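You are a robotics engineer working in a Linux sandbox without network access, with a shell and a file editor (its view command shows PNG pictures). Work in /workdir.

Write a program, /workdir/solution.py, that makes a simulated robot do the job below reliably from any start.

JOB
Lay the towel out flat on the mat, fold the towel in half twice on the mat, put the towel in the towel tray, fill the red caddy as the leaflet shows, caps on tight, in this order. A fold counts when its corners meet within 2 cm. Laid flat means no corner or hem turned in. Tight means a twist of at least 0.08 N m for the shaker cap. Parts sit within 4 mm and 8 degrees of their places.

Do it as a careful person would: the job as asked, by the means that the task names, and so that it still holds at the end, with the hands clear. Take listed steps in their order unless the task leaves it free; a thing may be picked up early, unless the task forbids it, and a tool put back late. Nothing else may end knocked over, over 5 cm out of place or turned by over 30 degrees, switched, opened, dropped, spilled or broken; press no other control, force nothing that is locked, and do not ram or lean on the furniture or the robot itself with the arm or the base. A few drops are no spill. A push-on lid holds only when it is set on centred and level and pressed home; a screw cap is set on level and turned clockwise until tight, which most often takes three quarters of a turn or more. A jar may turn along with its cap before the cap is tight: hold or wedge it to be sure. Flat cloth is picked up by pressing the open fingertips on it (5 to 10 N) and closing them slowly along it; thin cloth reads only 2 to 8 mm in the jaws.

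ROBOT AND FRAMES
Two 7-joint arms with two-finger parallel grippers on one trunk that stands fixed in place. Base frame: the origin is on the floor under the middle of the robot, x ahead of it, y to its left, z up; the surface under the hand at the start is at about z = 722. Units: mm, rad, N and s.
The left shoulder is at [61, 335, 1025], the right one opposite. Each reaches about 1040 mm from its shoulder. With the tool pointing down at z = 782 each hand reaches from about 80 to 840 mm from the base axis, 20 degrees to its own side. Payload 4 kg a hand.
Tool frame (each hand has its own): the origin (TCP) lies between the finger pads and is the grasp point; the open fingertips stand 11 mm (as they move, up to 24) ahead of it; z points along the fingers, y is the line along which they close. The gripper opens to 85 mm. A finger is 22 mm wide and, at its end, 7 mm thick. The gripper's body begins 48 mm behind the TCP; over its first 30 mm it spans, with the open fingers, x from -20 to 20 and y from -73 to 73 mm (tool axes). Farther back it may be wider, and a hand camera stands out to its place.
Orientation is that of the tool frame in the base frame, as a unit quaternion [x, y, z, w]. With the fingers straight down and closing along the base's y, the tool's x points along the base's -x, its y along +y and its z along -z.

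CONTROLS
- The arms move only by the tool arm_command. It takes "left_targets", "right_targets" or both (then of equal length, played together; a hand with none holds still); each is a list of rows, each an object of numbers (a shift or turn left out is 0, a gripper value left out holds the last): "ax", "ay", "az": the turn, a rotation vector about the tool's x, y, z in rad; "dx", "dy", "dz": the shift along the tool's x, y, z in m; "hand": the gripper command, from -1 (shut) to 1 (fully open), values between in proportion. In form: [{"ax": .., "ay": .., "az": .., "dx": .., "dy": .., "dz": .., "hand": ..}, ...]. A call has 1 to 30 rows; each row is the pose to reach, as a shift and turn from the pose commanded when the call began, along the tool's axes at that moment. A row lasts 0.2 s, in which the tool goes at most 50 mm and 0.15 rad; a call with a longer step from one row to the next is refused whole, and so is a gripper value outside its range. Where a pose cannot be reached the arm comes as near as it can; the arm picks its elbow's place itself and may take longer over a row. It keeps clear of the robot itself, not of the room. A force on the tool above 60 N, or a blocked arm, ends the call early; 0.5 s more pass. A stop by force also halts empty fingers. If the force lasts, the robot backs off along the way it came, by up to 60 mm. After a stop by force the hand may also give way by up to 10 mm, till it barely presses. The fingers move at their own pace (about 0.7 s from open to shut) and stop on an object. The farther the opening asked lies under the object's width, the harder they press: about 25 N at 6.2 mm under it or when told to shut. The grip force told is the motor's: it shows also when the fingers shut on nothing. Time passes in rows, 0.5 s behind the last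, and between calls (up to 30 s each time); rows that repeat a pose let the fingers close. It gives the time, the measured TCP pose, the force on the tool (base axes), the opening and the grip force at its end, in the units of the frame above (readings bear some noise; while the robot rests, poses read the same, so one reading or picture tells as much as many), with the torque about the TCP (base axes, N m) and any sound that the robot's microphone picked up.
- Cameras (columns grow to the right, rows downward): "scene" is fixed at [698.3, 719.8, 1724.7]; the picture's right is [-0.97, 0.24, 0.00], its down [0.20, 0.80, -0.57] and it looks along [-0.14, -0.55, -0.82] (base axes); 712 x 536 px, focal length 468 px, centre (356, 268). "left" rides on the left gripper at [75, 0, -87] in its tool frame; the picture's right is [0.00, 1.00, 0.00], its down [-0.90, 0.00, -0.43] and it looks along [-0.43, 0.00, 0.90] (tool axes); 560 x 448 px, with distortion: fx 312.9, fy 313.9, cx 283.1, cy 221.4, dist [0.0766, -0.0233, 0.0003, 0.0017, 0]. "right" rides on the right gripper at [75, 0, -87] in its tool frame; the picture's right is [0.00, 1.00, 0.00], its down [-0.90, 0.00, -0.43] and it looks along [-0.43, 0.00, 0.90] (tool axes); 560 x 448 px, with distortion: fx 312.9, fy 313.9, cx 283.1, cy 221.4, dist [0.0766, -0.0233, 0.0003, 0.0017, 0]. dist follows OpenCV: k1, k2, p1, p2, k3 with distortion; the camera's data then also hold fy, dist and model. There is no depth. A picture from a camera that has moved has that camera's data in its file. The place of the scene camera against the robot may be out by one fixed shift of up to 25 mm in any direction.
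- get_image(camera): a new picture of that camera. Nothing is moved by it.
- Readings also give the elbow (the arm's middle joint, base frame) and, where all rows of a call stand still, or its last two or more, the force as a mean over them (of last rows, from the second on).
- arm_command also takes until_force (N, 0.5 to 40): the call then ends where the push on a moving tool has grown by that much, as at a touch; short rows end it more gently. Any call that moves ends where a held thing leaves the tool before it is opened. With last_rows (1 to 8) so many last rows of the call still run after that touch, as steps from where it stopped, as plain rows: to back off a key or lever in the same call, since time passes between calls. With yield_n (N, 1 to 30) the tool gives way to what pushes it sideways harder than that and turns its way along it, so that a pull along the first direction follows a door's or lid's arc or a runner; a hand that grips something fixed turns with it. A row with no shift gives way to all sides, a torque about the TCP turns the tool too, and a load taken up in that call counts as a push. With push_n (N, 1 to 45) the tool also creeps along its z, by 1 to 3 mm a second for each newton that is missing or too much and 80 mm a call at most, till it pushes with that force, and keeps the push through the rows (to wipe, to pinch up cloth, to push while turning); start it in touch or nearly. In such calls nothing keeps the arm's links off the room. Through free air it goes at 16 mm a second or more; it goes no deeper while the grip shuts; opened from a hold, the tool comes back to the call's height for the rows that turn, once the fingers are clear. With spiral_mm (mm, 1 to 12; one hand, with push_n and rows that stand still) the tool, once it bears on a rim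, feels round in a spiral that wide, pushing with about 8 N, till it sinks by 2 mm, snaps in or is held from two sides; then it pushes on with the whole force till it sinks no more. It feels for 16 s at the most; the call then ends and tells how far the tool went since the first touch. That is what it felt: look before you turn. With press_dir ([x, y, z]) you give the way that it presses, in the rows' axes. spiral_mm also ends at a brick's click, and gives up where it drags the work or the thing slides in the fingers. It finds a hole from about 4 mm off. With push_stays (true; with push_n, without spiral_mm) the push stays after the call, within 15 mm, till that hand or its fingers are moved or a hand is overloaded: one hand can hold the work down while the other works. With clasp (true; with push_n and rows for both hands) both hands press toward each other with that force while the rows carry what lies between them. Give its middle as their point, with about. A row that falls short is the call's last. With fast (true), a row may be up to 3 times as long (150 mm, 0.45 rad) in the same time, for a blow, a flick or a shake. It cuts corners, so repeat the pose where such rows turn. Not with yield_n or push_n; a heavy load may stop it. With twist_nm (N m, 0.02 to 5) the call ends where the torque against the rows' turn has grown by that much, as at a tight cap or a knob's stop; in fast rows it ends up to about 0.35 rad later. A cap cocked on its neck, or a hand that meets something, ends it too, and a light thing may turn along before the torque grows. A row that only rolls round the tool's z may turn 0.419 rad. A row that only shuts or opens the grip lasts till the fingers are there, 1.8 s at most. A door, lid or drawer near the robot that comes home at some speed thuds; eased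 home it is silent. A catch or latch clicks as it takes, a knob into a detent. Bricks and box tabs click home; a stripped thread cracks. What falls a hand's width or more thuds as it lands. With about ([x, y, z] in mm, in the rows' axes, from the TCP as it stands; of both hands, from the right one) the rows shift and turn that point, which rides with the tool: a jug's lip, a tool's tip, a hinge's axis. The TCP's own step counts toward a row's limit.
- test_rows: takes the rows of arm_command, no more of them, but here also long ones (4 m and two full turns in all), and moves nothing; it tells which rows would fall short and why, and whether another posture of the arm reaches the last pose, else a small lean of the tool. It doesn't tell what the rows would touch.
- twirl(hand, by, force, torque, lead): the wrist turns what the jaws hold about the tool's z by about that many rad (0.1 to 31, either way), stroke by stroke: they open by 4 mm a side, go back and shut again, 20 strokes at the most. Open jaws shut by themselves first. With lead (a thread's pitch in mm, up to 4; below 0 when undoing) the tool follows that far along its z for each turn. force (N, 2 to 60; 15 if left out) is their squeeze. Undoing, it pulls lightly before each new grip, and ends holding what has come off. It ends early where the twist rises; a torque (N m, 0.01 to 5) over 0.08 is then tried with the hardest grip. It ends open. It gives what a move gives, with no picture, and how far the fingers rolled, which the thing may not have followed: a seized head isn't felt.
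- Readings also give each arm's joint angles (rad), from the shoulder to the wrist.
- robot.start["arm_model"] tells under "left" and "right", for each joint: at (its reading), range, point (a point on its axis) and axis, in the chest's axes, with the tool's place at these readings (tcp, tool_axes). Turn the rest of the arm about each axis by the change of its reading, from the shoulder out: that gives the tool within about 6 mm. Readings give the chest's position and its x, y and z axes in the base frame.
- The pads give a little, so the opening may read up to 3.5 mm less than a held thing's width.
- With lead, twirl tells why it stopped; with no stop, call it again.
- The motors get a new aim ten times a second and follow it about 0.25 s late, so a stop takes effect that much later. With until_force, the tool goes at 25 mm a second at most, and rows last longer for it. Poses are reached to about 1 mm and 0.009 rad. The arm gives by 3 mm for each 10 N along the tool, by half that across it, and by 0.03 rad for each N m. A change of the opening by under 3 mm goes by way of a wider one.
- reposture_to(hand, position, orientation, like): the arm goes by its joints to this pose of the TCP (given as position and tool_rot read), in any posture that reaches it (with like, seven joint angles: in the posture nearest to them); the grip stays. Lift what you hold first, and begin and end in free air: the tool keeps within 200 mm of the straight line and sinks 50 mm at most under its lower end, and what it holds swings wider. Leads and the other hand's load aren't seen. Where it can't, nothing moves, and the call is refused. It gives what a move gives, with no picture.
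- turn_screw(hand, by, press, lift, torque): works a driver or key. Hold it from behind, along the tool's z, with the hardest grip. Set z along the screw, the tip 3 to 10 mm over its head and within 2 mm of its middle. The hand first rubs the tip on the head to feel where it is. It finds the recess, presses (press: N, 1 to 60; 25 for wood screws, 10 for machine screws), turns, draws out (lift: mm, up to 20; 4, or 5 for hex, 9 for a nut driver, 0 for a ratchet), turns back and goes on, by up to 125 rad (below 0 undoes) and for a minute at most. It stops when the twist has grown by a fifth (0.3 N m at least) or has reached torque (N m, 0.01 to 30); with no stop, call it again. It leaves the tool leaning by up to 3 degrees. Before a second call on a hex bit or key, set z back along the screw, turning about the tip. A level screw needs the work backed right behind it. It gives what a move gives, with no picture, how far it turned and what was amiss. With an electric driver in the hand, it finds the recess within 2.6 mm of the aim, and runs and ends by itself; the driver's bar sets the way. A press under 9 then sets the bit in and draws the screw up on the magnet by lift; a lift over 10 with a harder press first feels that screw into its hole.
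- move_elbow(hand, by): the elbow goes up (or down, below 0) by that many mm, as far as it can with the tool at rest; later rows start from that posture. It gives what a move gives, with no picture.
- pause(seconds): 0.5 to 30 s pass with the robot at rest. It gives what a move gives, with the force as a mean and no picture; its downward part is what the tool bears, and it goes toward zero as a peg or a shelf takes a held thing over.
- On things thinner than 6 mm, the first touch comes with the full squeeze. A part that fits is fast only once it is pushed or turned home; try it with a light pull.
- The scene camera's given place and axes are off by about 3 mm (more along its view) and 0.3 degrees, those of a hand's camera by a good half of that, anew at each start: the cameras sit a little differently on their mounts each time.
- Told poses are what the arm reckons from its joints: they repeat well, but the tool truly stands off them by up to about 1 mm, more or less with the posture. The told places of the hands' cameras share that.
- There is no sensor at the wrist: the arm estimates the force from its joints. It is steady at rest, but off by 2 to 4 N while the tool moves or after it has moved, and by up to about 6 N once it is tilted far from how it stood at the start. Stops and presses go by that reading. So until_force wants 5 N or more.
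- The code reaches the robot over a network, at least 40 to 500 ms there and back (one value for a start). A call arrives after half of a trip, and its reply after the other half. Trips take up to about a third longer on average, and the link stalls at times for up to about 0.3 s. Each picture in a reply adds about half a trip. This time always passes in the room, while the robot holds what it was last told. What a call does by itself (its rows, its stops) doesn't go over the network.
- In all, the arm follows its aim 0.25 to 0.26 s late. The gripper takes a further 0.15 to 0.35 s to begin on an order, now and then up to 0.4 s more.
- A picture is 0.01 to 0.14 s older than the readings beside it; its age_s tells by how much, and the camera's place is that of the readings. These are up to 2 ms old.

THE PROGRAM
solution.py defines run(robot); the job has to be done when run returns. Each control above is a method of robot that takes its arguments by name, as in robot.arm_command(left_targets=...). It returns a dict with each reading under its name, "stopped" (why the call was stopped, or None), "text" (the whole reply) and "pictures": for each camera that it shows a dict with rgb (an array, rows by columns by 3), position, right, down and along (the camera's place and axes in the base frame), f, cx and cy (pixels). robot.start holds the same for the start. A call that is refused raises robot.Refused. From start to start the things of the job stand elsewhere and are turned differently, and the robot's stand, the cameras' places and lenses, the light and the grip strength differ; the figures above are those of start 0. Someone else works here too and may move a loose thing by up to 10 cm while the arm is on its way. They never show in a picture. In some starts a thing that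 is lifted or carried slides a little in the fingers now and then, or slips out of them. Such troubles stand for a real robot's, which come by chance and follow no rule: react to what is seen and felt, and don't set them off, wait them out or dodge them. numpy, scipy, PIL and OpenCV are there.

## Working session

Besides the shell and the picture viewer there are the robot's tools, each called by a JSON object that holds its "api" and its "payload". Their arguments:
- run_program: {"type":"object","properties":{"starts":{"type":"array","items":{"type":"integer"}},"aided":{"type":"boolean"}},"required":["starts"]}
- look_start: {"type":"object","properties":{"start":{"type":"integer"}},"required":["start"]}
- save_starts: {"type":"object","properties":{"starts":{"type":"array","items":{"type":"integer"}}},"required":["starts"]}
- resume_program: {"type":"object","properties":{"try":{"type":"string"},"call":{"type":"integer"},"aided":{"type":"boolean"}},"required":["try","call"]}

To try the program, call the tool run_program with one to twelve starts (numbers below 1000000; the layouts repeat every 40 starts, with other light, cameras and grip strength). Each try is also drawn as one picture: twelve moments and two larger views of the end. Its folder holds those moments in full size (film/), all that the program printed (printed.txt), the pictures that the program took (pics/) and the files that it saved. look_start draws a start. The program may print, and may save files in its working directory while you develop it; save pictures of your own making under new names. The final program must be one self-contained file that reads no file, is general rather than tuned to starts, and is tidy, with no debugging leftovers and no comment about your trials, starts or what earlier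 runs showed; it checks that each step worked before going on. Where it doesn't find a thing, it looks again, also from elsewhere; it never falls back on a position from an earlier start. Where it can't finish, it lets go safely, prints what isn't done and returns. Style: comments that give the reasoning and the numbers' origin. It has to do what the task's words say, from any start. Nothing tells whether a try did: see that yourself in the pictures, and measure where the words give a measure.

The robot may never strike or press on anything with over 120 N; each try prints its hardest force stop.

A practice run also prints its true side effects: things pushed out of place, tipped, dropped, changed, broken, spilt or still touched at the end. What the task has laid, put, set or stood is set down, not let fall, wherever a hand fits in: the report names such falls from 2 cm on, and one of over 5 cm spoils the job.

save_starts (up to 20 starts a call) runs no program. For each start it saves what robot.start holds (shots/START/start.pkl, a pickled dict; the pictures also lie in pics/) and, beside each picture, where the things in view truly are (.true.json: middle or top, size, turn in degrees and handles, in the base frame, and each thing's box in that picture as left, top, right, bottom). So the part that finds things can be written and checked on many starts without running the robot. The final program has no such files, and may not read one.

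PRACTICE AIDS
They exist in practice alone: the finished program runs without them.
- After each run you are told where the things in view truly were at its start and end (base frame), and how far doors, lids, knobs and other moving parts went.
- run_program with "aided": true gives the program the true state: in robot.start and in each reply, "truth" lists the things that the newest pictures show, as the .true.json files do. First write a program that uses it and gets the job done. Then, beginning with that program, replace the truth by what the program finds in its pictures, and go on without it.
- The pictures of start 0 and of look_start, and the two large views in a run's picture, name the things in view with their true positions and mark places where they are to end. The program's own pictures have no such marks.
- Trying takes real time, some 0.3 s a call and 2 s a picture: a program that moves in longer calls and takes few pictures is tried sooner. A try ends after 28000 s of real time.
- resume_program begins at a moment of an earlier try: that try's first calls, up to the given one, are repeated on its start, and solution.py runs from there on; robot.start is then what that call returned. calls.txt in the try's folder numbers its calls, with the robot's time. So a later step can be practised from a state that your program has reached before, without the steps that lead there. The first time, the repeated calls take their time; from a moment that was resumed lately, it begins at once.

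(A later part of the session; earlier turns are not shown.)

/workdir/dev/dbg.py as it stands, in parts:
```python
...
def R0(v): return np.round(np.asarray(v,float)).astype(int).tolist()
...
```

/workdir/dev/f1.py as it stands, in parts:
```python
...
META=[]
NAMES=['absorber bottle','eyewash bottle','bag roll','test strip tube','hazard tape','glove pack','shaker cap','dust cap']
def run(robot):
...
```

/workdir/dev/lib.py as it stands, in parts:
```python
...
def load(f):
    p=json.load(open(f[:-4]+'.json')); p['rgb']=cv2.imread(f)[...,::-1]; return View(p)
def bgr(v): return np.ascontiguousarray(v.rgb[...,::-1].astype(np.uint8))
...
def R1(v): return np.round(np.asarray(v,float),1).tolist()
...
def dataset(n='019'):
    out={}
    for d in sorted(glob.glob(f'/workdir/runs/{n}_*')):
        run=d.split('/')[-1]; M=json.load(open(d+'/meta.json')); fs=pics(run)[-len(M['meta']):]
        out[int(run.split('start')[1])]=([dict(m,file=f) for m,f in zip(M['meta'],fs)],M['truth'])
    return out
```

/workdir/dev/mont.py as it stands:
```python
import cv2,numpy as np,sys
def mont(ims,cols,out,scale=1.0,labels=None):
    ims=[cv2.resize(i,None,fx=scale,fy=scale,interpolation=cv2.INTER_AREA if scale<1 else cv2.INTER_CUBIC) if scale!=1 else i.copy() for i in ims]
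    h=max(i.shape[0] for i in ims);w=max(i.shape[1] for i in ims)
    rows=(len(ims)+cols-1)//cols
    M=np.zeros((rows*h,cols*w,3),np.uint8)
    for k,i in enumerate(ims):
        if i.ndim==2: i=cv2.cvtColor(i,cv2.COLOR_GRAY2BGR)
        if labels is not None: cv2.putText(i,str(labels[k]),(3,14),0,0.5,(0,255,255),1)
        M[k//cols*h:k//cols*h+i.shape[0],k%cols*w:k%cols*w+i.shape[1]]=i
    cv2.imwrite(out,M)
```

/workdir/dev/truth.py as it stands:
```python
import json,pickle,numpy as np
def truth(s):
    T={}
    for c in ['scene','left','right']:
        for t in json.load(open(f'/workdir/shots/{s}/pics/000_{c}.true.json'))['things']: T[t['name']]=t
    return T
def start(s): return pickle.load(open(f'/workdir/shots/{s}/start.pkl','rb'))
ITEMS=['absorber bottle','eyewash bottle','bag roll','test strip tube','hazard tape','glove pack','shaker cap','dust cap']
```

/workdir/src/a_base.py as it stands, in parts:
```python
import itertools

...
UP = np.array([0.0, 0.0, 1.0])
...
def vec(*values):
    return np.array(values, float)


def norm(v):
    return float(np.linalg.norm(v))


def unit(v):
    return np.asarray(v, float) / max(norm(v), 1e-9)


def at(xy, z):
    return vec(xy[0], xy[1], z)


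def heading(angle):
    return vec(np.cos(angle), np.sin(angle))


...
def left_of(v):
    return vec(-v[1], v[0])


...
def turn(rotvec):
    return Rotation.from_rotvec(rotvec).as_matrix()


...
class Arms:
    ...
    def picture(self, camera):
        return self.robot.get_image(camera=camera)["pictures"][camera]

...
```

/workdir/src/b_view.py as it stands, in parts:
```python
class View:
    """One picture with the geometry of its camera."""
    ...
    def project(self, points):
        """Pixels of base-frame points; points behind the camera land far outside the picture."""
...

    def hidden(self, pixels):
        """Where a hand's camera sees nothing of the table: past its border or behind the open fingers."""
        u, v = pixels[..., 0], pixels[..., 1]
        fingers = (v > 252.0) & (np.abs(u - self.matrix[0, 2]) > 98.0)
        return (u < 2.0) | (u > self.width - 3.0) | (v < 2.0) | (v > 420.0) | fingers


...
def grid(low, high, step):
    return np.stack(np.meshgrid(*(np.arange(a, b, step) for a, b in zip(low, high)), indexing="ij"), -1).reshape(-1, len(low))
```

View /workdir/dev/a.png

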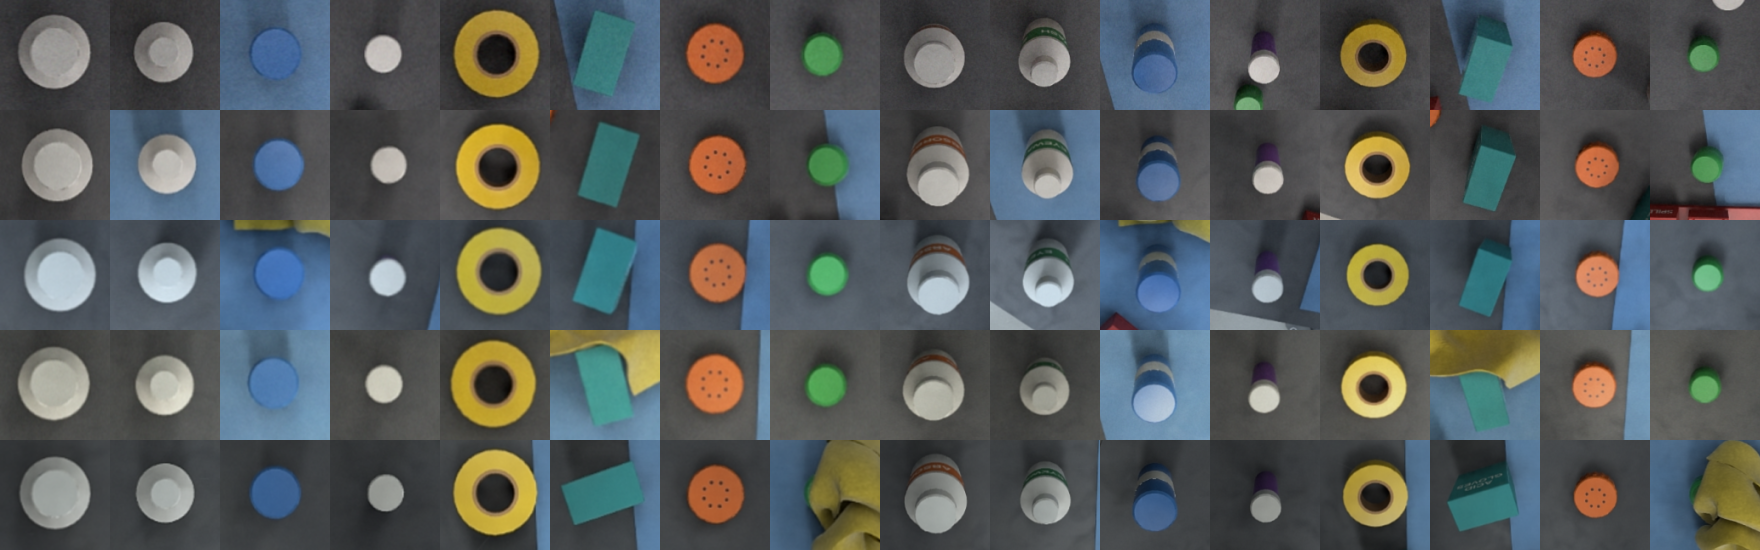

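```bash
cd /workdir && cat > dev/t2.py <<'E'
from lib import *
D=dataset(); ims=[];lab=[]; S=4.0
for n in ITEMS:
    c=[]
    for s,(M,T) in D.items():
        if n not in T or T[n]['tilt']: continue
        p=vec(*T[n]['centre'])
        for m in M:
            if m['hand']!='left': continue
            j=json.load(open(m['file'][:-4]+'.json')); j['rgb']=np.zeros((448,560,3)); v=View(j); d=p-v.origin
            px=v.project(np.array([p+UP*45,p-UP*45]))
            if v.hidden(px).any() or px[:,1].max()>330: continue
            c.append((norm(d[:2])/norm(d)**1.6,s,m['file']))
    for _,s,f in sorted(c)[::-1][:2]:
        T=D[s][1]; p=vec(*T[n]['centre']); v=load(f); u=left_of(unit((p-v.origin)[:2]))
        a,z=np.meshgrid(np.arange(-27,27,1/S),np.arange(95,-20,-1/S))
        P=np.dstack([p[0]-a*u[0],p[1]-a*u[1],z+T[n]['foot_top_z'][0]])
        px=v.project(P).astype(np.float32); im=cv2.remap(bgr(v),px[...,0],px[...,1],cv2.INTER_CUBIC); im=np.clip(im*1.3,0,255).astype(np.uint8)
        for x in range(-20,30,10):
            for y in range(0,90,10): cv2.circle(im,(int((x+27)*S),int((95-y)*S)),2 if y%50==0 else 1,(0,0,255),-1)
        d=p-v.origin; ims.append(im); lab.append('%d el%d'%(s,np.degrees(np.arctan2(-d[2],norm(d[:2])))))
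mont(ims,8,'a.png',1.0,lab)
E
cd dev; python3 t2.py
```

```text
(no output)
```

View /workdir/dev/a.png

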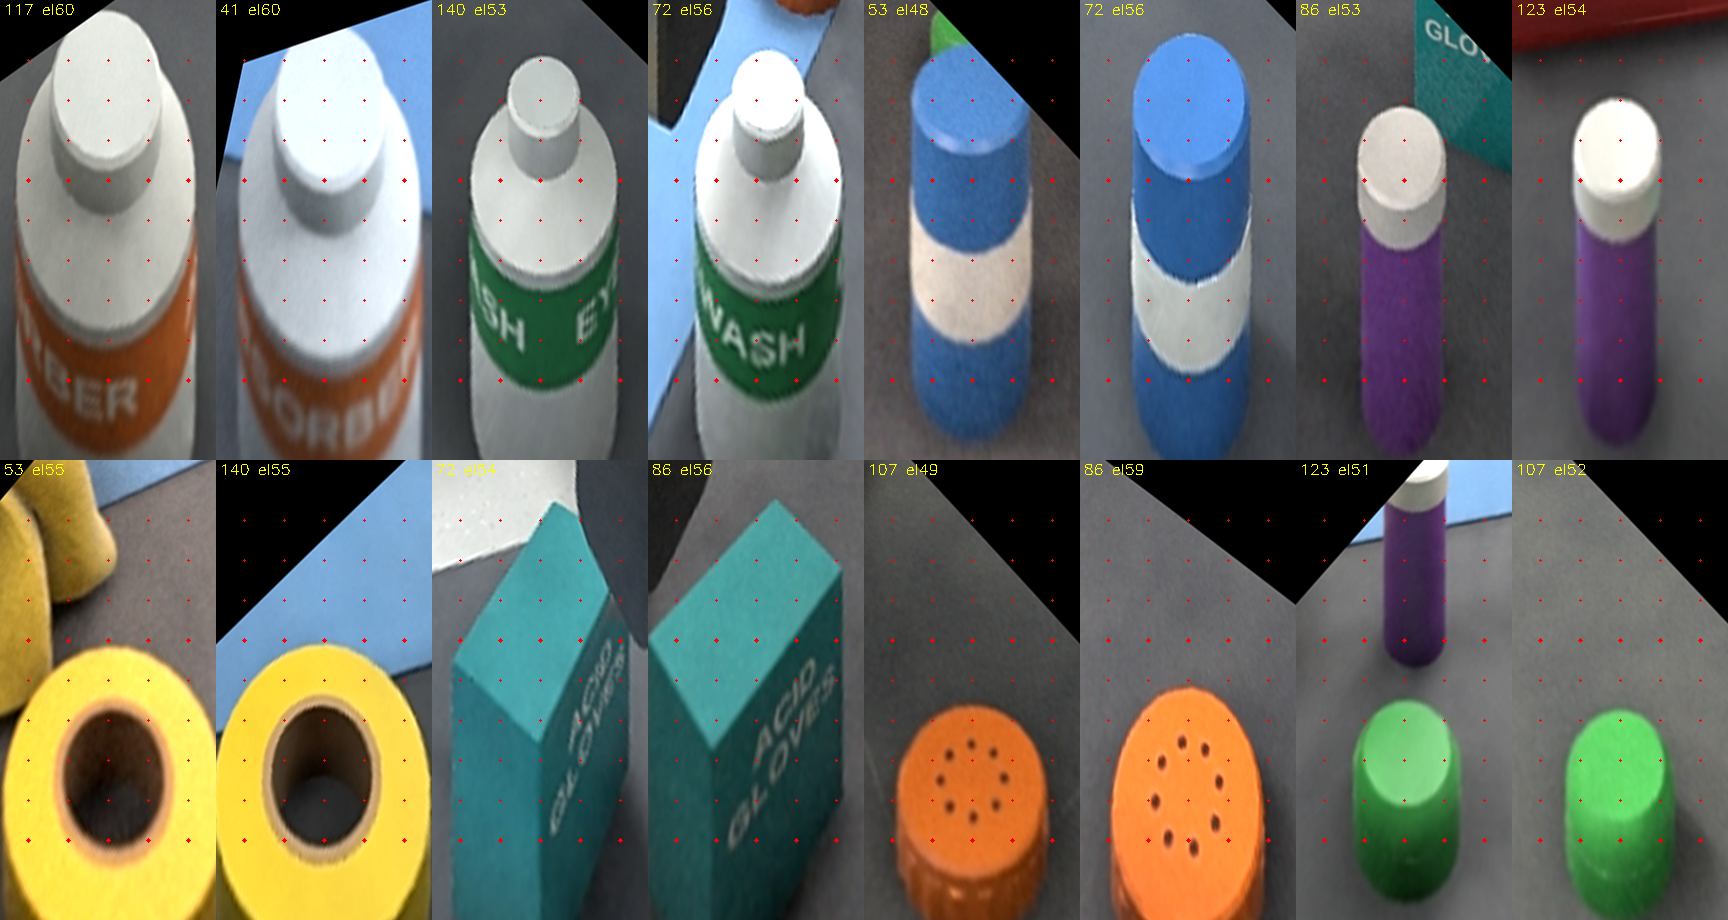

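```bash
cd /workdir && cat > dev/t2.py <<'E'
from lib import *
import copy
def moved(view,c):
    v=copy.copy(view); v.origin=view.origin+c[:3]@view.axes; v.axes=turn(c[3:6]/300.0)@view.axes; return v
def ring(a,b,z,r,n=36):
    t=np.arange(n)*2*np.pi/n; d=np.c_[np.cos(t),np.sin(t),0*t]; return np.c_[vec(a,b,z)+d*r,d]
def seg(p,q,z,n):
    p,q=vec(*p),vec(*q); t=(np.arange(n)+1)/(n+1); o=-left_of(unit(q-p))
    return np.c_[p+(q-p)*t[:,None],np.full(n,z),np.tile(at(o,0),(n,1))]
names='h A B aa ab ar ea eb er ba bb br ta tb tr bs as_ hb pa pb pr ph fa fb fw fl fh'.split()
g0=vec(26,90,60,-53,27,23,11,27,19,64,27,16,64,-29,11,0,41,4,-58,-29,10,32,13,-29,13,23.5,18)
def model(g):
    h,A,B,aa,ab,ar,ea,eb,er,ba,bb,br,ta,tb,tr,bs,as_,hb,pa,pb,pr,ph,fa,fb,fw,fl,fh=g
    E=[ring(a,b,h,r)*[1,1,1,-1,-1,-1] for a,b,r in ((aa,ab,ar),(ea,eb,er),(ba,bb,br),(ta,tb,tr))]
    E+=[seg((A,B),(-A,B),h,40),seg((-A,B),(-A,bs),h,14),seg((-A,bs),(-10,bs),h,16),seg((as_,bs),(as_,-B),h,14),seg((as_,-B),(A,-B),h,12),seg((A,-B),(A,B),h,28)]
    E+=[seg((-A,-20),(-A,-B),hb,10),seg((-A,-B),(-10,-B),hb,18),ring(pa,pb,ph,pr,20)]
    c=[(fa-fw,fb-fl),(fa-fw,fb+fl),(fa+fw,fb+fl),(fa+fw,fb-fl)]
    E+=[seg(c[k],c[(k+1)%4],fh,10) for k in range(4)]
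    return np.vstack(E)
def find(v,P,Nn,reach):
    px=v.project(P); t=v.project(P+np.cross(UP,Nn))-px; t/=np.linalg.norm(t,axis=1,keepdims=True); n=np.c_[-t[:,1],t[:,0]]
    n*=np.sign(np.sum(n*(v.project(P+Nn)-px),1))[:,None]
    s=np.arange(-reach-1,reach+1.1,0.5); red=v.rgb[...,0]-0.5*(v.rgb[...,1]+v.rgb[...,2])
    q=(px[:,None,None]+n[:,None,None]*s[None,:,None,None]+t[:,None,None]*np.array([-1.5,0,1.5])[None,None,:,None]).astype(np.float32)
    val=cv2.remap(red,q[...,0].reshape(len(P),-1),q[...,1].reshape(len(P),-1),cv2.INTER_CUBIC).reshape(len(P),len(s),3).mean(2)
    st=val[:,:-4]-val[:,4:]; s=s[2:-2]; i=np.clip(np.argmax(st*np.exp(-0.5*(s/reach)**2),1),1,len(s)-2); k=np.arange(len(P))
    a,b,c=st[k,i-1],st[k,i],st[k,i+1]; off=s[i]+0.25*np.clip((a-c)/np.minimum(a-2*b+c,-1e-3),-2,2)
    ok=(b>8)&~v.hidden(px); return px+n*off[:,None],n,ok
D=dataset(); G=[]
for s,(M,T) in D.items():
    V=[load(m['file']) for m in M if m['tag']=='caddy']; c=T['spill kit caddy']
    x=np.r_[c['centre'][:2],c['centre'][2]-16,0,0,np.radians(c['yaw'])*100,np.zeros(6),g0]; x0=x.copy()
    def world(x):
        R=turn([x[3]/100,x[4]/100,0])@turn([0,0,x[5]/100]); E=model(x[12:]); return E[:,:3]@R.T+x[:3],E[:,3:]@R.T
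    for it,reach in enumerate((7,5,3,2,2)):
        P,Nn=world(x); F=[find(moved(v,x[6:12]),P,Nn,reach) for v in V]
        def res(x):
            P,_=world(x); return np.concatenate([np.sum((moved(v,x[6:12]).project(P)-q)*n,1)[ok] for v,(q,n,ok) in zip(V,F)]+[(x[12:]-g0)*(3 if it<1 else 0.02),(x[6:12])*0.3,[(x[2]-x0[2])*3]])
        r=least_squares(res,x,loss='cauchy',f_scale=0.2*reach,max_nfev=12); x=r.x
    print(s,'d',R1(x[:3]-x0[:3]),R1(np.degrees((x[3:6]-x0[3:6])/100)),'cam',R1(x[6:12]),'mad',round(np.median(np.abs(r.fun)),2),'h',R1(x[12:15])); G.append(x[12:])
print(' '.join('%s=%.1f±%.1f'%z for z in zip(names,np.median(G,0),np.std(G,0))))
E
cd dev; time python3 t2.py
```

```text
107 d [-0.6, -1.0, 0.0] [-1.3, 0.1, 0.4] cam [0.6, 2.2, -1.8, -1.2, -0.8, -0.5] mad 0.14 h [26.5, 89.7, 59.9]
117 d [0.6, -0.6, 0.0] [0.2, -0.1, -0.1] cam [0.1, 1.7, -3.2, -1.3, 0.9, 0.7] mad 0.17 h [29.2, 89.4, 59.7]
123 d [0.7, -0.8, 0.0] [-0.4, 0.1, 0.0] cam [0.3, -0.1, -2.3, -1.1, 0.5, 0.5] mad 0.15 h [27.3, 89.6, 59.8]
140 d [1.3, -1.0, 0.0] [-0.0, -0.0, 0.0] cam [0.7, 1.5, -3.8, -0.5, -0.6, 0.5] mad 0.11 h [27.9, 89.5, 59.7]
40 d [-1.4, 0.5, 0.0] [-0.2, 0.5, -0.1] cam [1.6, 2.2, 0.2, 0.6, 0.6, 2.2] mad 0.22 h [28.5, 89.5, 59.7]
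41 d [-0.3, 1.0, 0.0] [-0.9, 0.2, 0.6] cam [-0.8, 2.7, -7.4, -2.3, -1.0, 0.3] mad 0.21 h [31.2, 89.9, 60.0]
53 d [-0.6, 0.7, 0.0] [0.1, -0.5, 0.9] cam [1.1, 1.0, -0.6, -0.7, -0.9, 1.6] mad 0.15 h [26.6, 89.7, 59.9]
65 d [0.0, 0.5, 0.0] [-0.9, 0.3, -0.0] cam [-0.5, 4.0, -6.5, -2.2, -0.5, 0.6] mad 0.18 h [31.2, 89.1, 59.5]
72 d [-0.8, 0.8, 0.0] [0.3, -0.4, 0.8] cam [2.3, 1.8, -4.3, -1.1, 0.5, 1.4] mad 0.13 h [28.4, 89.4, 59.7]
74 d [1.8, 1.4, -0.0] [-0.2, 0.0, -0.0] cam [1.4, 0.1, -1.5, 1.4, -0.2, 0.9] mad 0.17 h [22.2, 91.0, 60.8]
86 d [1.1, -1.1, -0.0] [-1.1, 0.1, -0.1] cam [-1.4, -0.7, 0.3, 0.1, -0.3, -0.1] mad 0.11 h [23.0, 90.1, 60.1]
94 d [-0.7, -0.4, 0.0] [-0.4, -0.7, 0.0] cam [-2.2, 2.0, -3.0, 0.6, -0.6, -0.4] mad 0.2 h [25.1, 90.2, 60.2]
h=27.6±2.7 A=89.6±0.5 B=59.8±0.3 aa=-51.8±0.3 ab=27.9±0.2 ar=22.7±0.1 ea=11.9±0.1 eb=27.9±0.2 er=18.6±0.1 ba=63.7±0.4 bb=27.9±0.2 br=15.7±0.1 ta=65.7±0.3 tb=-27.9±0.2 tr=10.7±0.1 bs=2.0±0.1 as_=41.7±0.2 hb=7.4±2.8 pa=-59.2±1.0 pb=-28.7±0.6 pr=11.3±0.3 ph=31.5±4.2 fa=13.7±0.2 fb=-28.8±0.4 fw=13.2±0.2 fl=23.2±0.4 fh=21.1±5.8
real	0m14.796s
user	0m28.893s
sys	0m0.080s
```

```bash
cd /workdir && cat > dev/t2.py <<'E'
from lib import *
D=dataset()
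spec={'absorber top':('absorber bottle',75,6,0),'absorber label':('absorber bottle',32,22,1),'absorber low':('absorber bottle',8,22,1),'eye label':('eyewash bottle',34,18,1),'roll top':('bag roll',70,6,0),'roll side':('bag roll',58,15,1),'roll band':('bag roll',35,15,1),
'tube side':('test strip tube',28,10,1),'tape':('hazard tape',19,21,0),'glove top':('glove pack',60,5,0),'glove side':('glove pack',30,12,1),'shaker':('shaker cap',15,13,0),'dust':('dust cap',20,5,0),'dust side':('dust cap',10,13,1),'mat':('mat',0,0,0),'table':('tray',-4,0,0),'caddy':('spill kit caddy',24,0,0)}
import matplotlib; matplotlib.use('Agg'); import matplotlib.pyplot as plt
fig,ax=plt.subplots(1,2,figsize=(17,8))
for k,(lab,(n,z,r,side)) in enumerate(spec.items()):
    C=[]
    for s,(M,T) in D.items():
        if n not in T or (s in(140,) and 'dust' in lab) or (s==107 and 'glove' in lab): continue
        for m in M:
            if m['hand']!='left' or m['tag'] not in('survey','caddy',n): continue
            v=load(m['file']); t=T[n]
            if lab=='mat': p=vec(*t['top'])+[-150,60,0]
            elif lab=='table': p=vec(*T['mat']['top'])+[20,400,0]
            elif lab=='caddy': u=heading(np.radians(t['yaw'])); p=at(vec(*t['centre'][:2])-u*18+left_of(u)*40,745)
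            else:
                p=at(t['centre'],t['foot_top_z'][0]+z); d=v.origin-p
                if side and norm(d[:2])<0.35*d[2]: continue
                p=p+at(unit(d[:2]),0)*r
            px=v.project(p)
            if v.hidden(px) or px[1]>330: continue
            C.append(cv2.getRectSubPix(v.rgb,(3,3),tuple(map(float,px))).reshape(-1,3).mean(0))
    C=np.array(C,np.float32); H=cv2.cvtColor(C[None]/255,cv2.COLOR_RGB2HSV)[0]
    ax[0].scatter(H[:,0],H[:,1],s=14,label=lab,marker='ox^s+'[k%5],color=plt.cm.tab20(k)); 
    if lab in('absorber top','absorber low','roll band','table','mat','roll top','roll side'): ax[1].scatter(H[:,2],H[:,1],s=14,label=lab,marker='ox^s+'[k%5],color=plt.cm.tab20(k))
ax[0].legend(fontsize=8,ncol=2);ax[1].legend();ax[0].grid();ax[1].grid();plt.tight_layout();plt.savefig('a.png',dpi=90)
E
cd dev; time python3 t2.py
```

```text
Traceback (most recent call last):
  File "/workdir/dev/t2.py", line 5, in <module>
    import matplotlib; matplotlib.use('Agg'); import matplotlib.pyplot as plt
    ^^^^^^^^^^^^^^^^^
ModuleNotFoundError: No module named 'matplotlib'

real	0m0.528s
user	0m0.658s
sys	0m0.059s
```

View /workdir/dev/a.png

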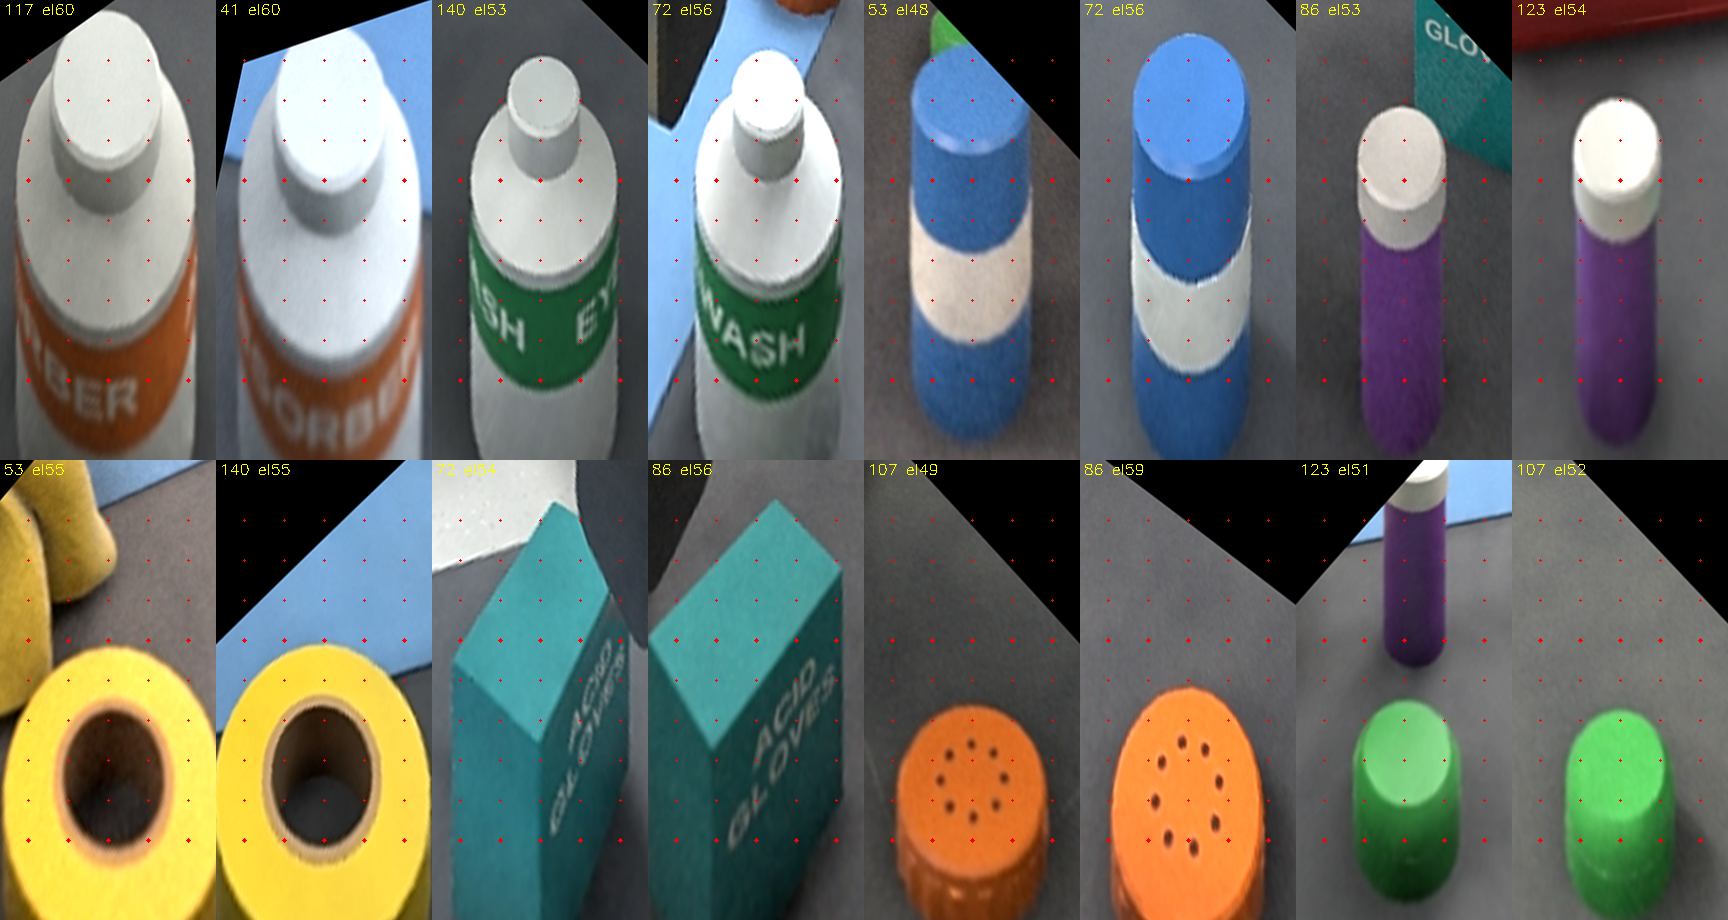

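```bash
cd /workdir && python3 - <<'E'
s=open('dev/t2.py').read()
s=s.replace("import matplotlib; matplotlib.use('Agg'); import matplotlib.pyplot as plt\nfig,ax=plt.subplots(1,2,figsize=(17,8))\n","")
s=s[:s.index("    ax[0].scatter")]+"    H[:,0]=(H[:,0]+30)%360-30; print('%-15s'%lab,len(H),*[' '+c+str(R0(np.percentile(H[:,i]*m,[2,15,50,85,98]))) for i,(c,m) in enumerate((('h',1),('s',100),('v',255)))])\n"
open('dev/t2.py','w').write(s)
E
cd dev; python3 t2.py | sed 's/, /,/g'
```

```text
absorber top    55  h[26,42,102,202,208]  s[2,3,4,12,13]  v[157,168,195,213,227]
absorber label  36  h[18,20,23,25,27]  s[10,29,50,73,80]  v[62,72,112,153,158]
absorber low    33  h[21,53,125,203,206]  s[2,2,5,11,16]  v[53,77,107,144,161]
eye label       46  h[105,124,136,145,157]  s[9,24,35,54,59]  v[44,61,85,118,134]
roll top        59  h[49,213,215,217,222]  s[26,46,55,61,66]  v[123,152,176,193,211]
roll side       45  h[49,212,213,215,216]  s[51,61,66,71,72]  v[64,77,104,138,170]
roll band       44  h[19,30,136,208,210]  s[2,3,6,16,56]  v[84,96,137,183,211]
tube side       53  h[264,267,275,278,290]  s[47,49,52,55,57]  v[47,56,80,105,119]
tape            81  h[42,46,48,50,53]  s[50,60,68,76,82]  v[164,184,202,217,237]
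glove top       64  h[176,179,181,184,187]  s[49,53,56,60,63]  v[108,118,134,155,164]
glove side      42  h[175,178,183,186,193]  s[32,42,55,65,78]  v[42,65,90,124,144]
shaker          96  h[18,19,20,22,24]  s[52,64,69,77,84]  v[155,178,197,217,235]
dust            74  h[115,119,125,135,137]  s[37,41,47,52,58]  v[127,138,158,178,193]
dust side       40  h[116,123,128,140,146]  s[43,50,57,61,64]  v[46,63,95,117,128]
mat             36  h[204,209,211,211,212]  s[34,39,43,48,49]  v[160,169,189,210,219]
table           76  h[7,59,212,222,294]  s[2,2,5,11,19]  v[57,64,76,94,119]
caddy           100  h[-3,-2,2,3,5]  s[49,53,57,62,65]  v[138,155,178,200,221]
```

```bash
cd /workdir && cat > src/e_shapes.py <<'E'


# Colours by hue in degrees. The parts' paints lie 20 degrees or more apart in every light.
OTHER_COLOUR, WHITE, RED, ORANGE, YELLOW, GREEN, TEAL, BLUE, PURPLE = range(9)
HUES = {RED: (-20, 11), ORANGE: (11, 34), YELLOW: (34, 66), GREEN: (95, 163),
        TEAL: (163, 198), BLUE: (198, 236), PURPLE: (245, 310)}


def colours_of(rgb):
    """The colour of each pixel. White is told from the grey table, and the bag roll's blue from the
    paler mat, by their own levels in this picture."""
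    hue, saturation, value = cv2.split(cv2.cvtColor(cv2.GaussianBlur(rgb, (0, 0), 0.7) / 255.0, cv2.COLOR_RGB2HSV))
    hue = (hue + 30.0) % 360.0 - 30.0
    colours = np.full(hue.shape, OTHER_COLOUR, np.uint8)
    for colour, (low, high) in HUES.items():
        colours[(hue >= low) & (hue < high) & (saturation > 0.3) & (value > 0.13)] = colour
    blue = colours == BLUE
    mat = np.median(saturation[blue]) if blue.sum() > 12000 else 0.36
    colours[blue & (saturation < mat + 0.06)] = OTHER_COLOUR
    grey = saturation < 0.25
    if grey.any():
        colours[grey & (value > np.clip(1.6 * np.percentile(value[grey], 35), 0.44, 0.62))] = WHITE
    return colours


def edge_points(view, image, pixels, normals, reach, signed):
    """Moves each pixel along its normal to the strongest step of the image within `reach` pixels.
    Returns the new pixels and the steps' heights. With `signed`, only steps down count."""
    along = np.arange(-reach - 1.0, reach + 1.1, 0.5)
    spread = np.c_[-normals[:, 1], normals[:, 0]][:, None, None] * vec(-1.5, 0.0, 1.5)[:, None]
    probes = (pixels[:, None, None] + normals[:, None, None] * along[:, None, None] + spread).astype(np.float32)
    probes = probes.reshape(len(pixels), -1, 2)
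    values = cv2.remap(image, probes[..., 0], probes[..., 1], cv2.INTER_CUBIC)
    values = values.reshape(len(pixels), len(along), 3, -1).mean(2)
    steps, along = values[:, :-4] - values[:, 4:], along[2:-2]
    steps = steps[..., 0] if signed else np.linalg.norm(steps, axis=2)
    best = np.clip(np.argmax(steps * np.exp(-0.5 * (along / reach) ** 2), 1), 1, len(along) - 2)
    before, peak, after = (steps[np.arange(len(pixels)), best + k] for k in (-1, 0, 1))
    offsets = along[best] + 0.25 * np.clip((before - after) / np.minimum(before - 2 * peak + after, -1e-3), -2.0, 2.0)
    return pixels + normals * offsets[:, None], np.where(view.hidden(pixels), 0.0, peak)


class Part:
    """A thing's shape: a profile of (height, radius, colour up to the next entry), swept round a
    circle or, for a box, round a rectangle. Its own frame lies at its middle with z up."""

    def __init__(self, name, profile, box=None):
        self.name, self.box = name, box
        self.height = max(z for z, _, _ in profile)
        self.radius = max(r for _, r, _ in profile) * (norm(box) if box else 1.0)
        section = np.array([heading(a) for a in np.arange(24) * np.pi / 12])
        facing = section
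        if box:
            section = section / np.abs(section).max(1, keepdims=True)
            facing, section = np.trunc(section * 1.001), section * box
        self.vertices = np.vstack([np.c_[section * r, np.full(24, z - self.height / 2)] for z, r, _ in profile if r])
        rows = []
        for (z0, r0, colour), (z1, r1, _) in zip(profile, profile[1:] + profile[:1]):
            length = np.hypot(z1 - z0, (r1 - r0) * (np.mean(box) if box else 1.0))
            if colour is None:
                continue
            count = int(np.ceil(length / 7.0))
            for k, t in enumerate((np.arange(count) + 0.5) / count):
                r, some = r0 + (r1 - r0) * t, slice(k % 2, None, 2)
                normals = np.c_[facing[some] * (z1 - z0), np.full(12, r0 - r1)]
                rows.append(np.c_[section[some] * r, np.full(12, z0 + (z1 - z0) * t - self.height / 2),
                                  normals / np.linalg.norm(normals, axis=1, keepdims=True),
                                  np.full(12, r * length / count), np.full(12, colour)])
        rows = np.vstack(rows)
        self.points, self.normals, self.areas, self.colours = rows[:, :3], rows[:, 3:6], rows[:, 6], rows[:, 7].astype(int)

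    def rests(self, upright):
        """The orientations in which it may stand, or lie, on the table."""
        yaws = np.arange(24) * np.pi / 12
        if upright:
            return [turn(UP * yaw) for yaw in (yaws[:12] if self.box else yaws[:1])]
        sides = [vec(0.0, np.pi / 2, 0.0)] + ([vec(np.pi / 2, 0.0, 0.0)] if self.box else [])
        return [turn(UP * yaw) @ turn(side) for side in sides for yaw in (yaws[:12] if self.box else yaws)]

    def likeness(self, views, centres, rot):
        """For each centre, the share of the surface that has its colour in the pictures, less the
        share of a halo round it that has those colours too. 1 is a perfect match."""
        total, count = np.zeros(len(centres)), np.zeros(len(centres))
        points, normals, vertices = self.points @ rot.T, self.normals @ rot.T, self.vertices @ rot.T
        # White walls are in shade and look like the table; a label weighs more, since it tells most.
        worth = self.areas * np.where(self.colours == WHITE, normals[:, 2] > 0.35, 2.0)
        round_about = np.array([heading(a) for a in np.arange(12) * np.pi / 6])
        for view in views:
            eye = view.origin - centres
            eye /= np.linalg.norm(eye, axis=1, keepdims=True)
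            weights = np.maximum(eye @ normals.T, 0.0) * worth
            colours, seen = view.colours_at(centres[:, None] + points)
            match = np.sum(weights * seen * (colours == self.colours), 1) / (np.sum(weights * seen, 1) + 1e-9)
            across = np.cross(eye, view.axes[1])
            across /= np.linalg.norm(across, axis=1, keepdims=True)
            ways = round_about @ np.stack([across, np.cross(eye, across)], 1)
            halo, _ = view.colours_at(centres[:, None] + vertices[np.argmax(ways @ vertices.T, 2)] + ways * 4.5)
            in_view = np.sum(weights * seen, 1) > 0.7 * np.sum(weights, 1)
            total += in_view * (match - 0.7 * np.isin(halo, self.colours).mean(1))
            count += in_view
        return total / np.maximum(count, min(len(views), 2) * 0.7 + 0.3)

    def search(self, views, places, floor, upright=True):
        """The likeliest pose over these places on the table: (likeness, centre, orientation)."""
        best, rests = (-1.0, None, None), self.rests(upright)
        for rot in rests:
            centres = np.c_[places, np.full(len(places), floor - (self.vertices @ rot[2]).min())]
            # Only where some picture shows its colour on a point that faces up is it worth the whole test.
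            probes = self.points[np.argsort(-(self.normals + 0.01 * self.points) @ rot[2])[:24:6]] @ rot.T
            hits = sum(np.isin(view.colours_at(centres[:, None] + probes)[0], self.colours).sum(1) for view in views)
            order = np.argsort(-hits)[:1500]
            centres = centres[order[hits[order] >= 2]]
            if len(centres):
                scores = self.likeness(views, centres, rot)
                best = max(best, (scores.max(), centres[np.argmax(scores)], rot), key=lambda b: b[0])
        if best[1] is not None:
            centres = best[1] + np.c_[grid((-4.0, -4.0), (4.1, 4.1), 1.0), np.zeros(81)]
            scores = self.likeness(views, centres, best[2])
            best = (scores.max(), centres[scores > scores.max() - 0.02].mean(0), best[2])
        return best

    def silhouette(self, view, centre, rot):
        """Points in the part's frame along its outline in this picture, and the outline's normals there."""
        pixels = view.project(centre + self.vertices @ rot.T)
        hull = cv2.convexHull(pixels.astype(np.float32), returnPoints=False)[:, 0]
        hull = np.r_[hull, hull[0]]
        steps = np.diff(pixels[hull], axis=0)
        along = np.r_[0.0, np.cumsum(np.linalg.norm(steps, axis=1))]
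        marks = (np.arange(60) + 0.5) / 60 * along[-1]
        steps = steps[np.searchsorted(along, marks) - 1]
        return (np.stack([np.interp(marks, along, self.vertices[hull, i]) for i in range(3)], 1),
                np.c_[steps[:, 1], -steps[:, 0]] / np.linalg.norm(steps, axis=1, keepdims=True))

    def refine(self, views, centre, rot):
        """Fits the outline to the pictures' edges by a level shift and a turn. Returns the centre,
        the orientation and the share of the outline that has an edge within a pixel."""
        def posed(x):
            return centre + at(x, 0.0), turn(UP * x[2] / 30.0) @ rot
        x = np.zeros(3)
        for reach in (6.0, 4.0, 2.5):
            pos, now = posed(x)
            marks = []
            for view in views:
                points, normals = self.silhouette(view, pos, now)
                found, steps = edge_points(view, view.rgb, view.project(pos + points @ now.T), normals, reach, False)
                marks.append((view, points, normals, found, np.clip(steps / 30.0 - 0.2, 0.0, 1.0)))

            def misfit(x):
                pos, now = posed(x)
                return np.concatenate([np.sum((view.project(pos + points @ now.T) - found) * normals, 1) * weights
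                                       for view, points, normals, found, weights in marks] + [0.1 * x])
            fit = least_squares(misfit, x, loss="cauchy", f_scale=0.3 * reach, max_nfev=15)
            x = fit.x
        weights = np.concatenate([mark[4] for mark in marks])
        return (*posed(x), float(np.mean((weights > 0.1) & (np.abs(fit.fun[:-3]) < 1.5 * weights))))


# Heights and radii in mm, measured in pictures from the side and from above.
ABSORBER = Part("absorber bottle", [(0, 0, WHITE), (0, 22, WHITE), (20, 22, ORANGE), (46, 22, WHITE), (51, 22, WHITE),
                                    (63, 13.7, WHITE), (75, 13.7, WHITE), (75, 0, None)])
EYEWASH = Part("eyewash bottle", [(0, 0, WHITE), (0, 18, WHITE), (23, 18, GREEN), (47, 18, WHITE), (52, 18, WHITE),
                                  (64, 9, WHITE), (75, 9, WHITE), (75, 0, None)])
BAG_ROLL = Part("bag roll", [(0, 0, BLUE), (0, 15, BLUE), (24, 15, WHITE), (46, 15, BLUE), (69, 15, BLUE),
                             (70, 14, BLUE), (70, 0, None)])
TUBE = Part("test strip tube", [(0, 0, PURPLE), (0, 10, PURPLE), (50, 10, WHITE), (50.1, 11, WHITE), (60, 11, WHITE), (60, 0, None)])
TAPE = Part("hazard tape", [(0, 15, YELLOW), (0, 26, YELLOW), (18.5, 26, YELLOW), (18.5, 15, None)])
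GLOVES = Part("glove pack", [(0, 0, TEAL), (0, 1, TEAL), (60, 1, TEAL), (60, 0, None)], box=(12.5, 22.5))
SHAKER_CAP = Part("shaker cap", [(0, 0, ORANGE), (0, 18.3, ORANGE), (13, 18.3, ORANGE), (15, 17, ORANGE), (15, 0, None)])
DUST_CAP = Part("dust cap", [(0, 0, GREEN), (0, 13.5, GREEN), (12, 13, GREEN), (20, 11, GREEN), (20, 0, None)])
PARTS = (TAPE, ABSORBER, EYEWASH, BAG_ROLL, GLOVES, TUBE, SHAKER_CAP, DUST_CAP)
E
python3 - <<'E'
s=open('/workdir/src/b_view.py').read()
s=s.replace('''    def hidden(self, pixels):''','''    @functools.cached_property
    def colours(self):
        return colours_of(self.rgb)

    def colours_at(self, points):
        """The colour in which the picture shows each point, and whether it shows it at all."""
        pixels = self.project(points)
        seen = ~self.hidden(pixels)
        u, v = (np.where(seen, pixels[..., i] + 0.5, 0.0).astype(int) for i in (0, 1))
        return np.where(seen, self.colours[v, u], OTHER_COLOUR), seen

    def hidden(self, pixels):''')
open('/workdir/src/b_view.py','w').write(s)
s=open('/workdir/src/a_base.py').read()
s=s.replace("import itertools","import copy\nimport functools\nimport itertools")
open('/workdir/src/a_base.py','w').write(s)
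E
cat > dev/t2.py <<'E'
from lib import *
import time
D=dataset()
for s,(M,T) in D.items():
    V=[load(m['file']) for m in M if m['hand']=='left' and m['tag']=='survey']; mat=vec(*T['mat']['top'][:2])
    places=grid(mat+[-290,-100],mat+[320,620],5.0); out=[]; t0=time.time()
    for P in PARTS:
        sc,c,r=P.search(V,places,721.0)
        if P.name in T:
            t=T[P.name]; far=places[np.linalg.norm(places-t['centre'][:2],axis=1)>35]
            out.append('%2d/%2d e%-3d'%(sc*100,100*P.search(V,far,721.0)[0],norm(c[:2]-t['centre'][:2])))
        else: out.append('%2d/-- --- '%(sc*100))
    print('%3d'%s,*out,'%.1fs'%(time.time()-t0))
E
cd dev; python3 t2.py
```

```text
107 95/66 e1   85/51 e2   69/59 e1   82/ 5 e2   52/ 6 e7   65/22 e2   99/17 e2   99/-100 e1   1.9s
117 99/57 e1   84/44 e2   74/49 e1    0/ 0 e338 94/33 e4   60/25 e2   99/25 e1   99/18 e2   1.8s
123 98/70 e0   86/45 e1   68/56 e2    0/-- ---  98/35 e2   76/16 e1   99/25 e2   98/14 e2   1.8s
140 99/62 e1   80/45 e0   78/53 e1   81/ 3 e1   94/29 e0   72/29 e1   99/24 e0   44/14 e2   1.8s
 40 97/67 e2   88/39 e4   70/48 e1   86/12 e0   94/41 e0   72/20 e2   99/27 e2   97/16 e3   1.7s
 41 97/70 e3   80/55 e3   71/52 e2   74/ 0 e2   99/37 e3   79/24 e1   99/18 e3   88/-100 e1   1.7s
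 53 90/56 e4   95/46 e1   64/53 e3   54/ 4 e2   99/32 e0   74/30 e3   99/37 e3   97/ 6 e2   1.9s
 65 99/59 e2   76/42 e1   67/63 e2   57/44 e1   87/44 e1   74/22 e1   99/15 e1   99/13 e1   1.8s
 72 89/67 e2   86/43 e4   81/54 e2   76/ 0 e3   98/29 e1   80/21 e2   94/29 e3   99/22 e3   2.0s
 74 97/77 e4   42/38 e4   68/29 e3   61/23 e5   98/30 e4   71/16 e6   99/10 e5   99/19 e5   1.7s
 86 99/58 e1   86/34 e2   53/53 e214 79/ 0 e2   97/33 e2   75/18 e1   99/26 e1   94/-100 e2   2.0s
 94 99/62 e2   73/47 e2   74/58 e3   50/17 e3   94/32 e2   76/21 e3   99/16 e2   99/16 e1   1.7s
```

```bash
cd /workdir && cat > dev/t3.py <<'E'
from lib import *
D=dataset(); ims=[]
pal=np.array([(0,0,0),(255,255,255),(0,0,255),(0,128,255),(0,255,255),(0,200,0),(180,180,0),(255,60,0),(200,0,150)],np.uint8)
for s,n in ((86,'eyewash bottle'),(74,'absorber bottle'),(94,'bag roll'),(53,'eyewash bottle')):
    M,T=D[s]
    for m in [m for m in M if m['hand']=='left' and m['tag']=='survey']:
        v=load(m['file']); p=tuple(map(float,v.project(vec(*T[n]['centre']))))
        for im in (bgr(v),pal[v.colours]): ims.append(cv2.resize(cv2.getRectSubPix(im,(80,80),p),(160,160),interpolation=cv2.INTER_NEAREST))
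mont(ims,8,'a.png')
E
cd dev; python3 t3.py
```

```text
(no output)
```

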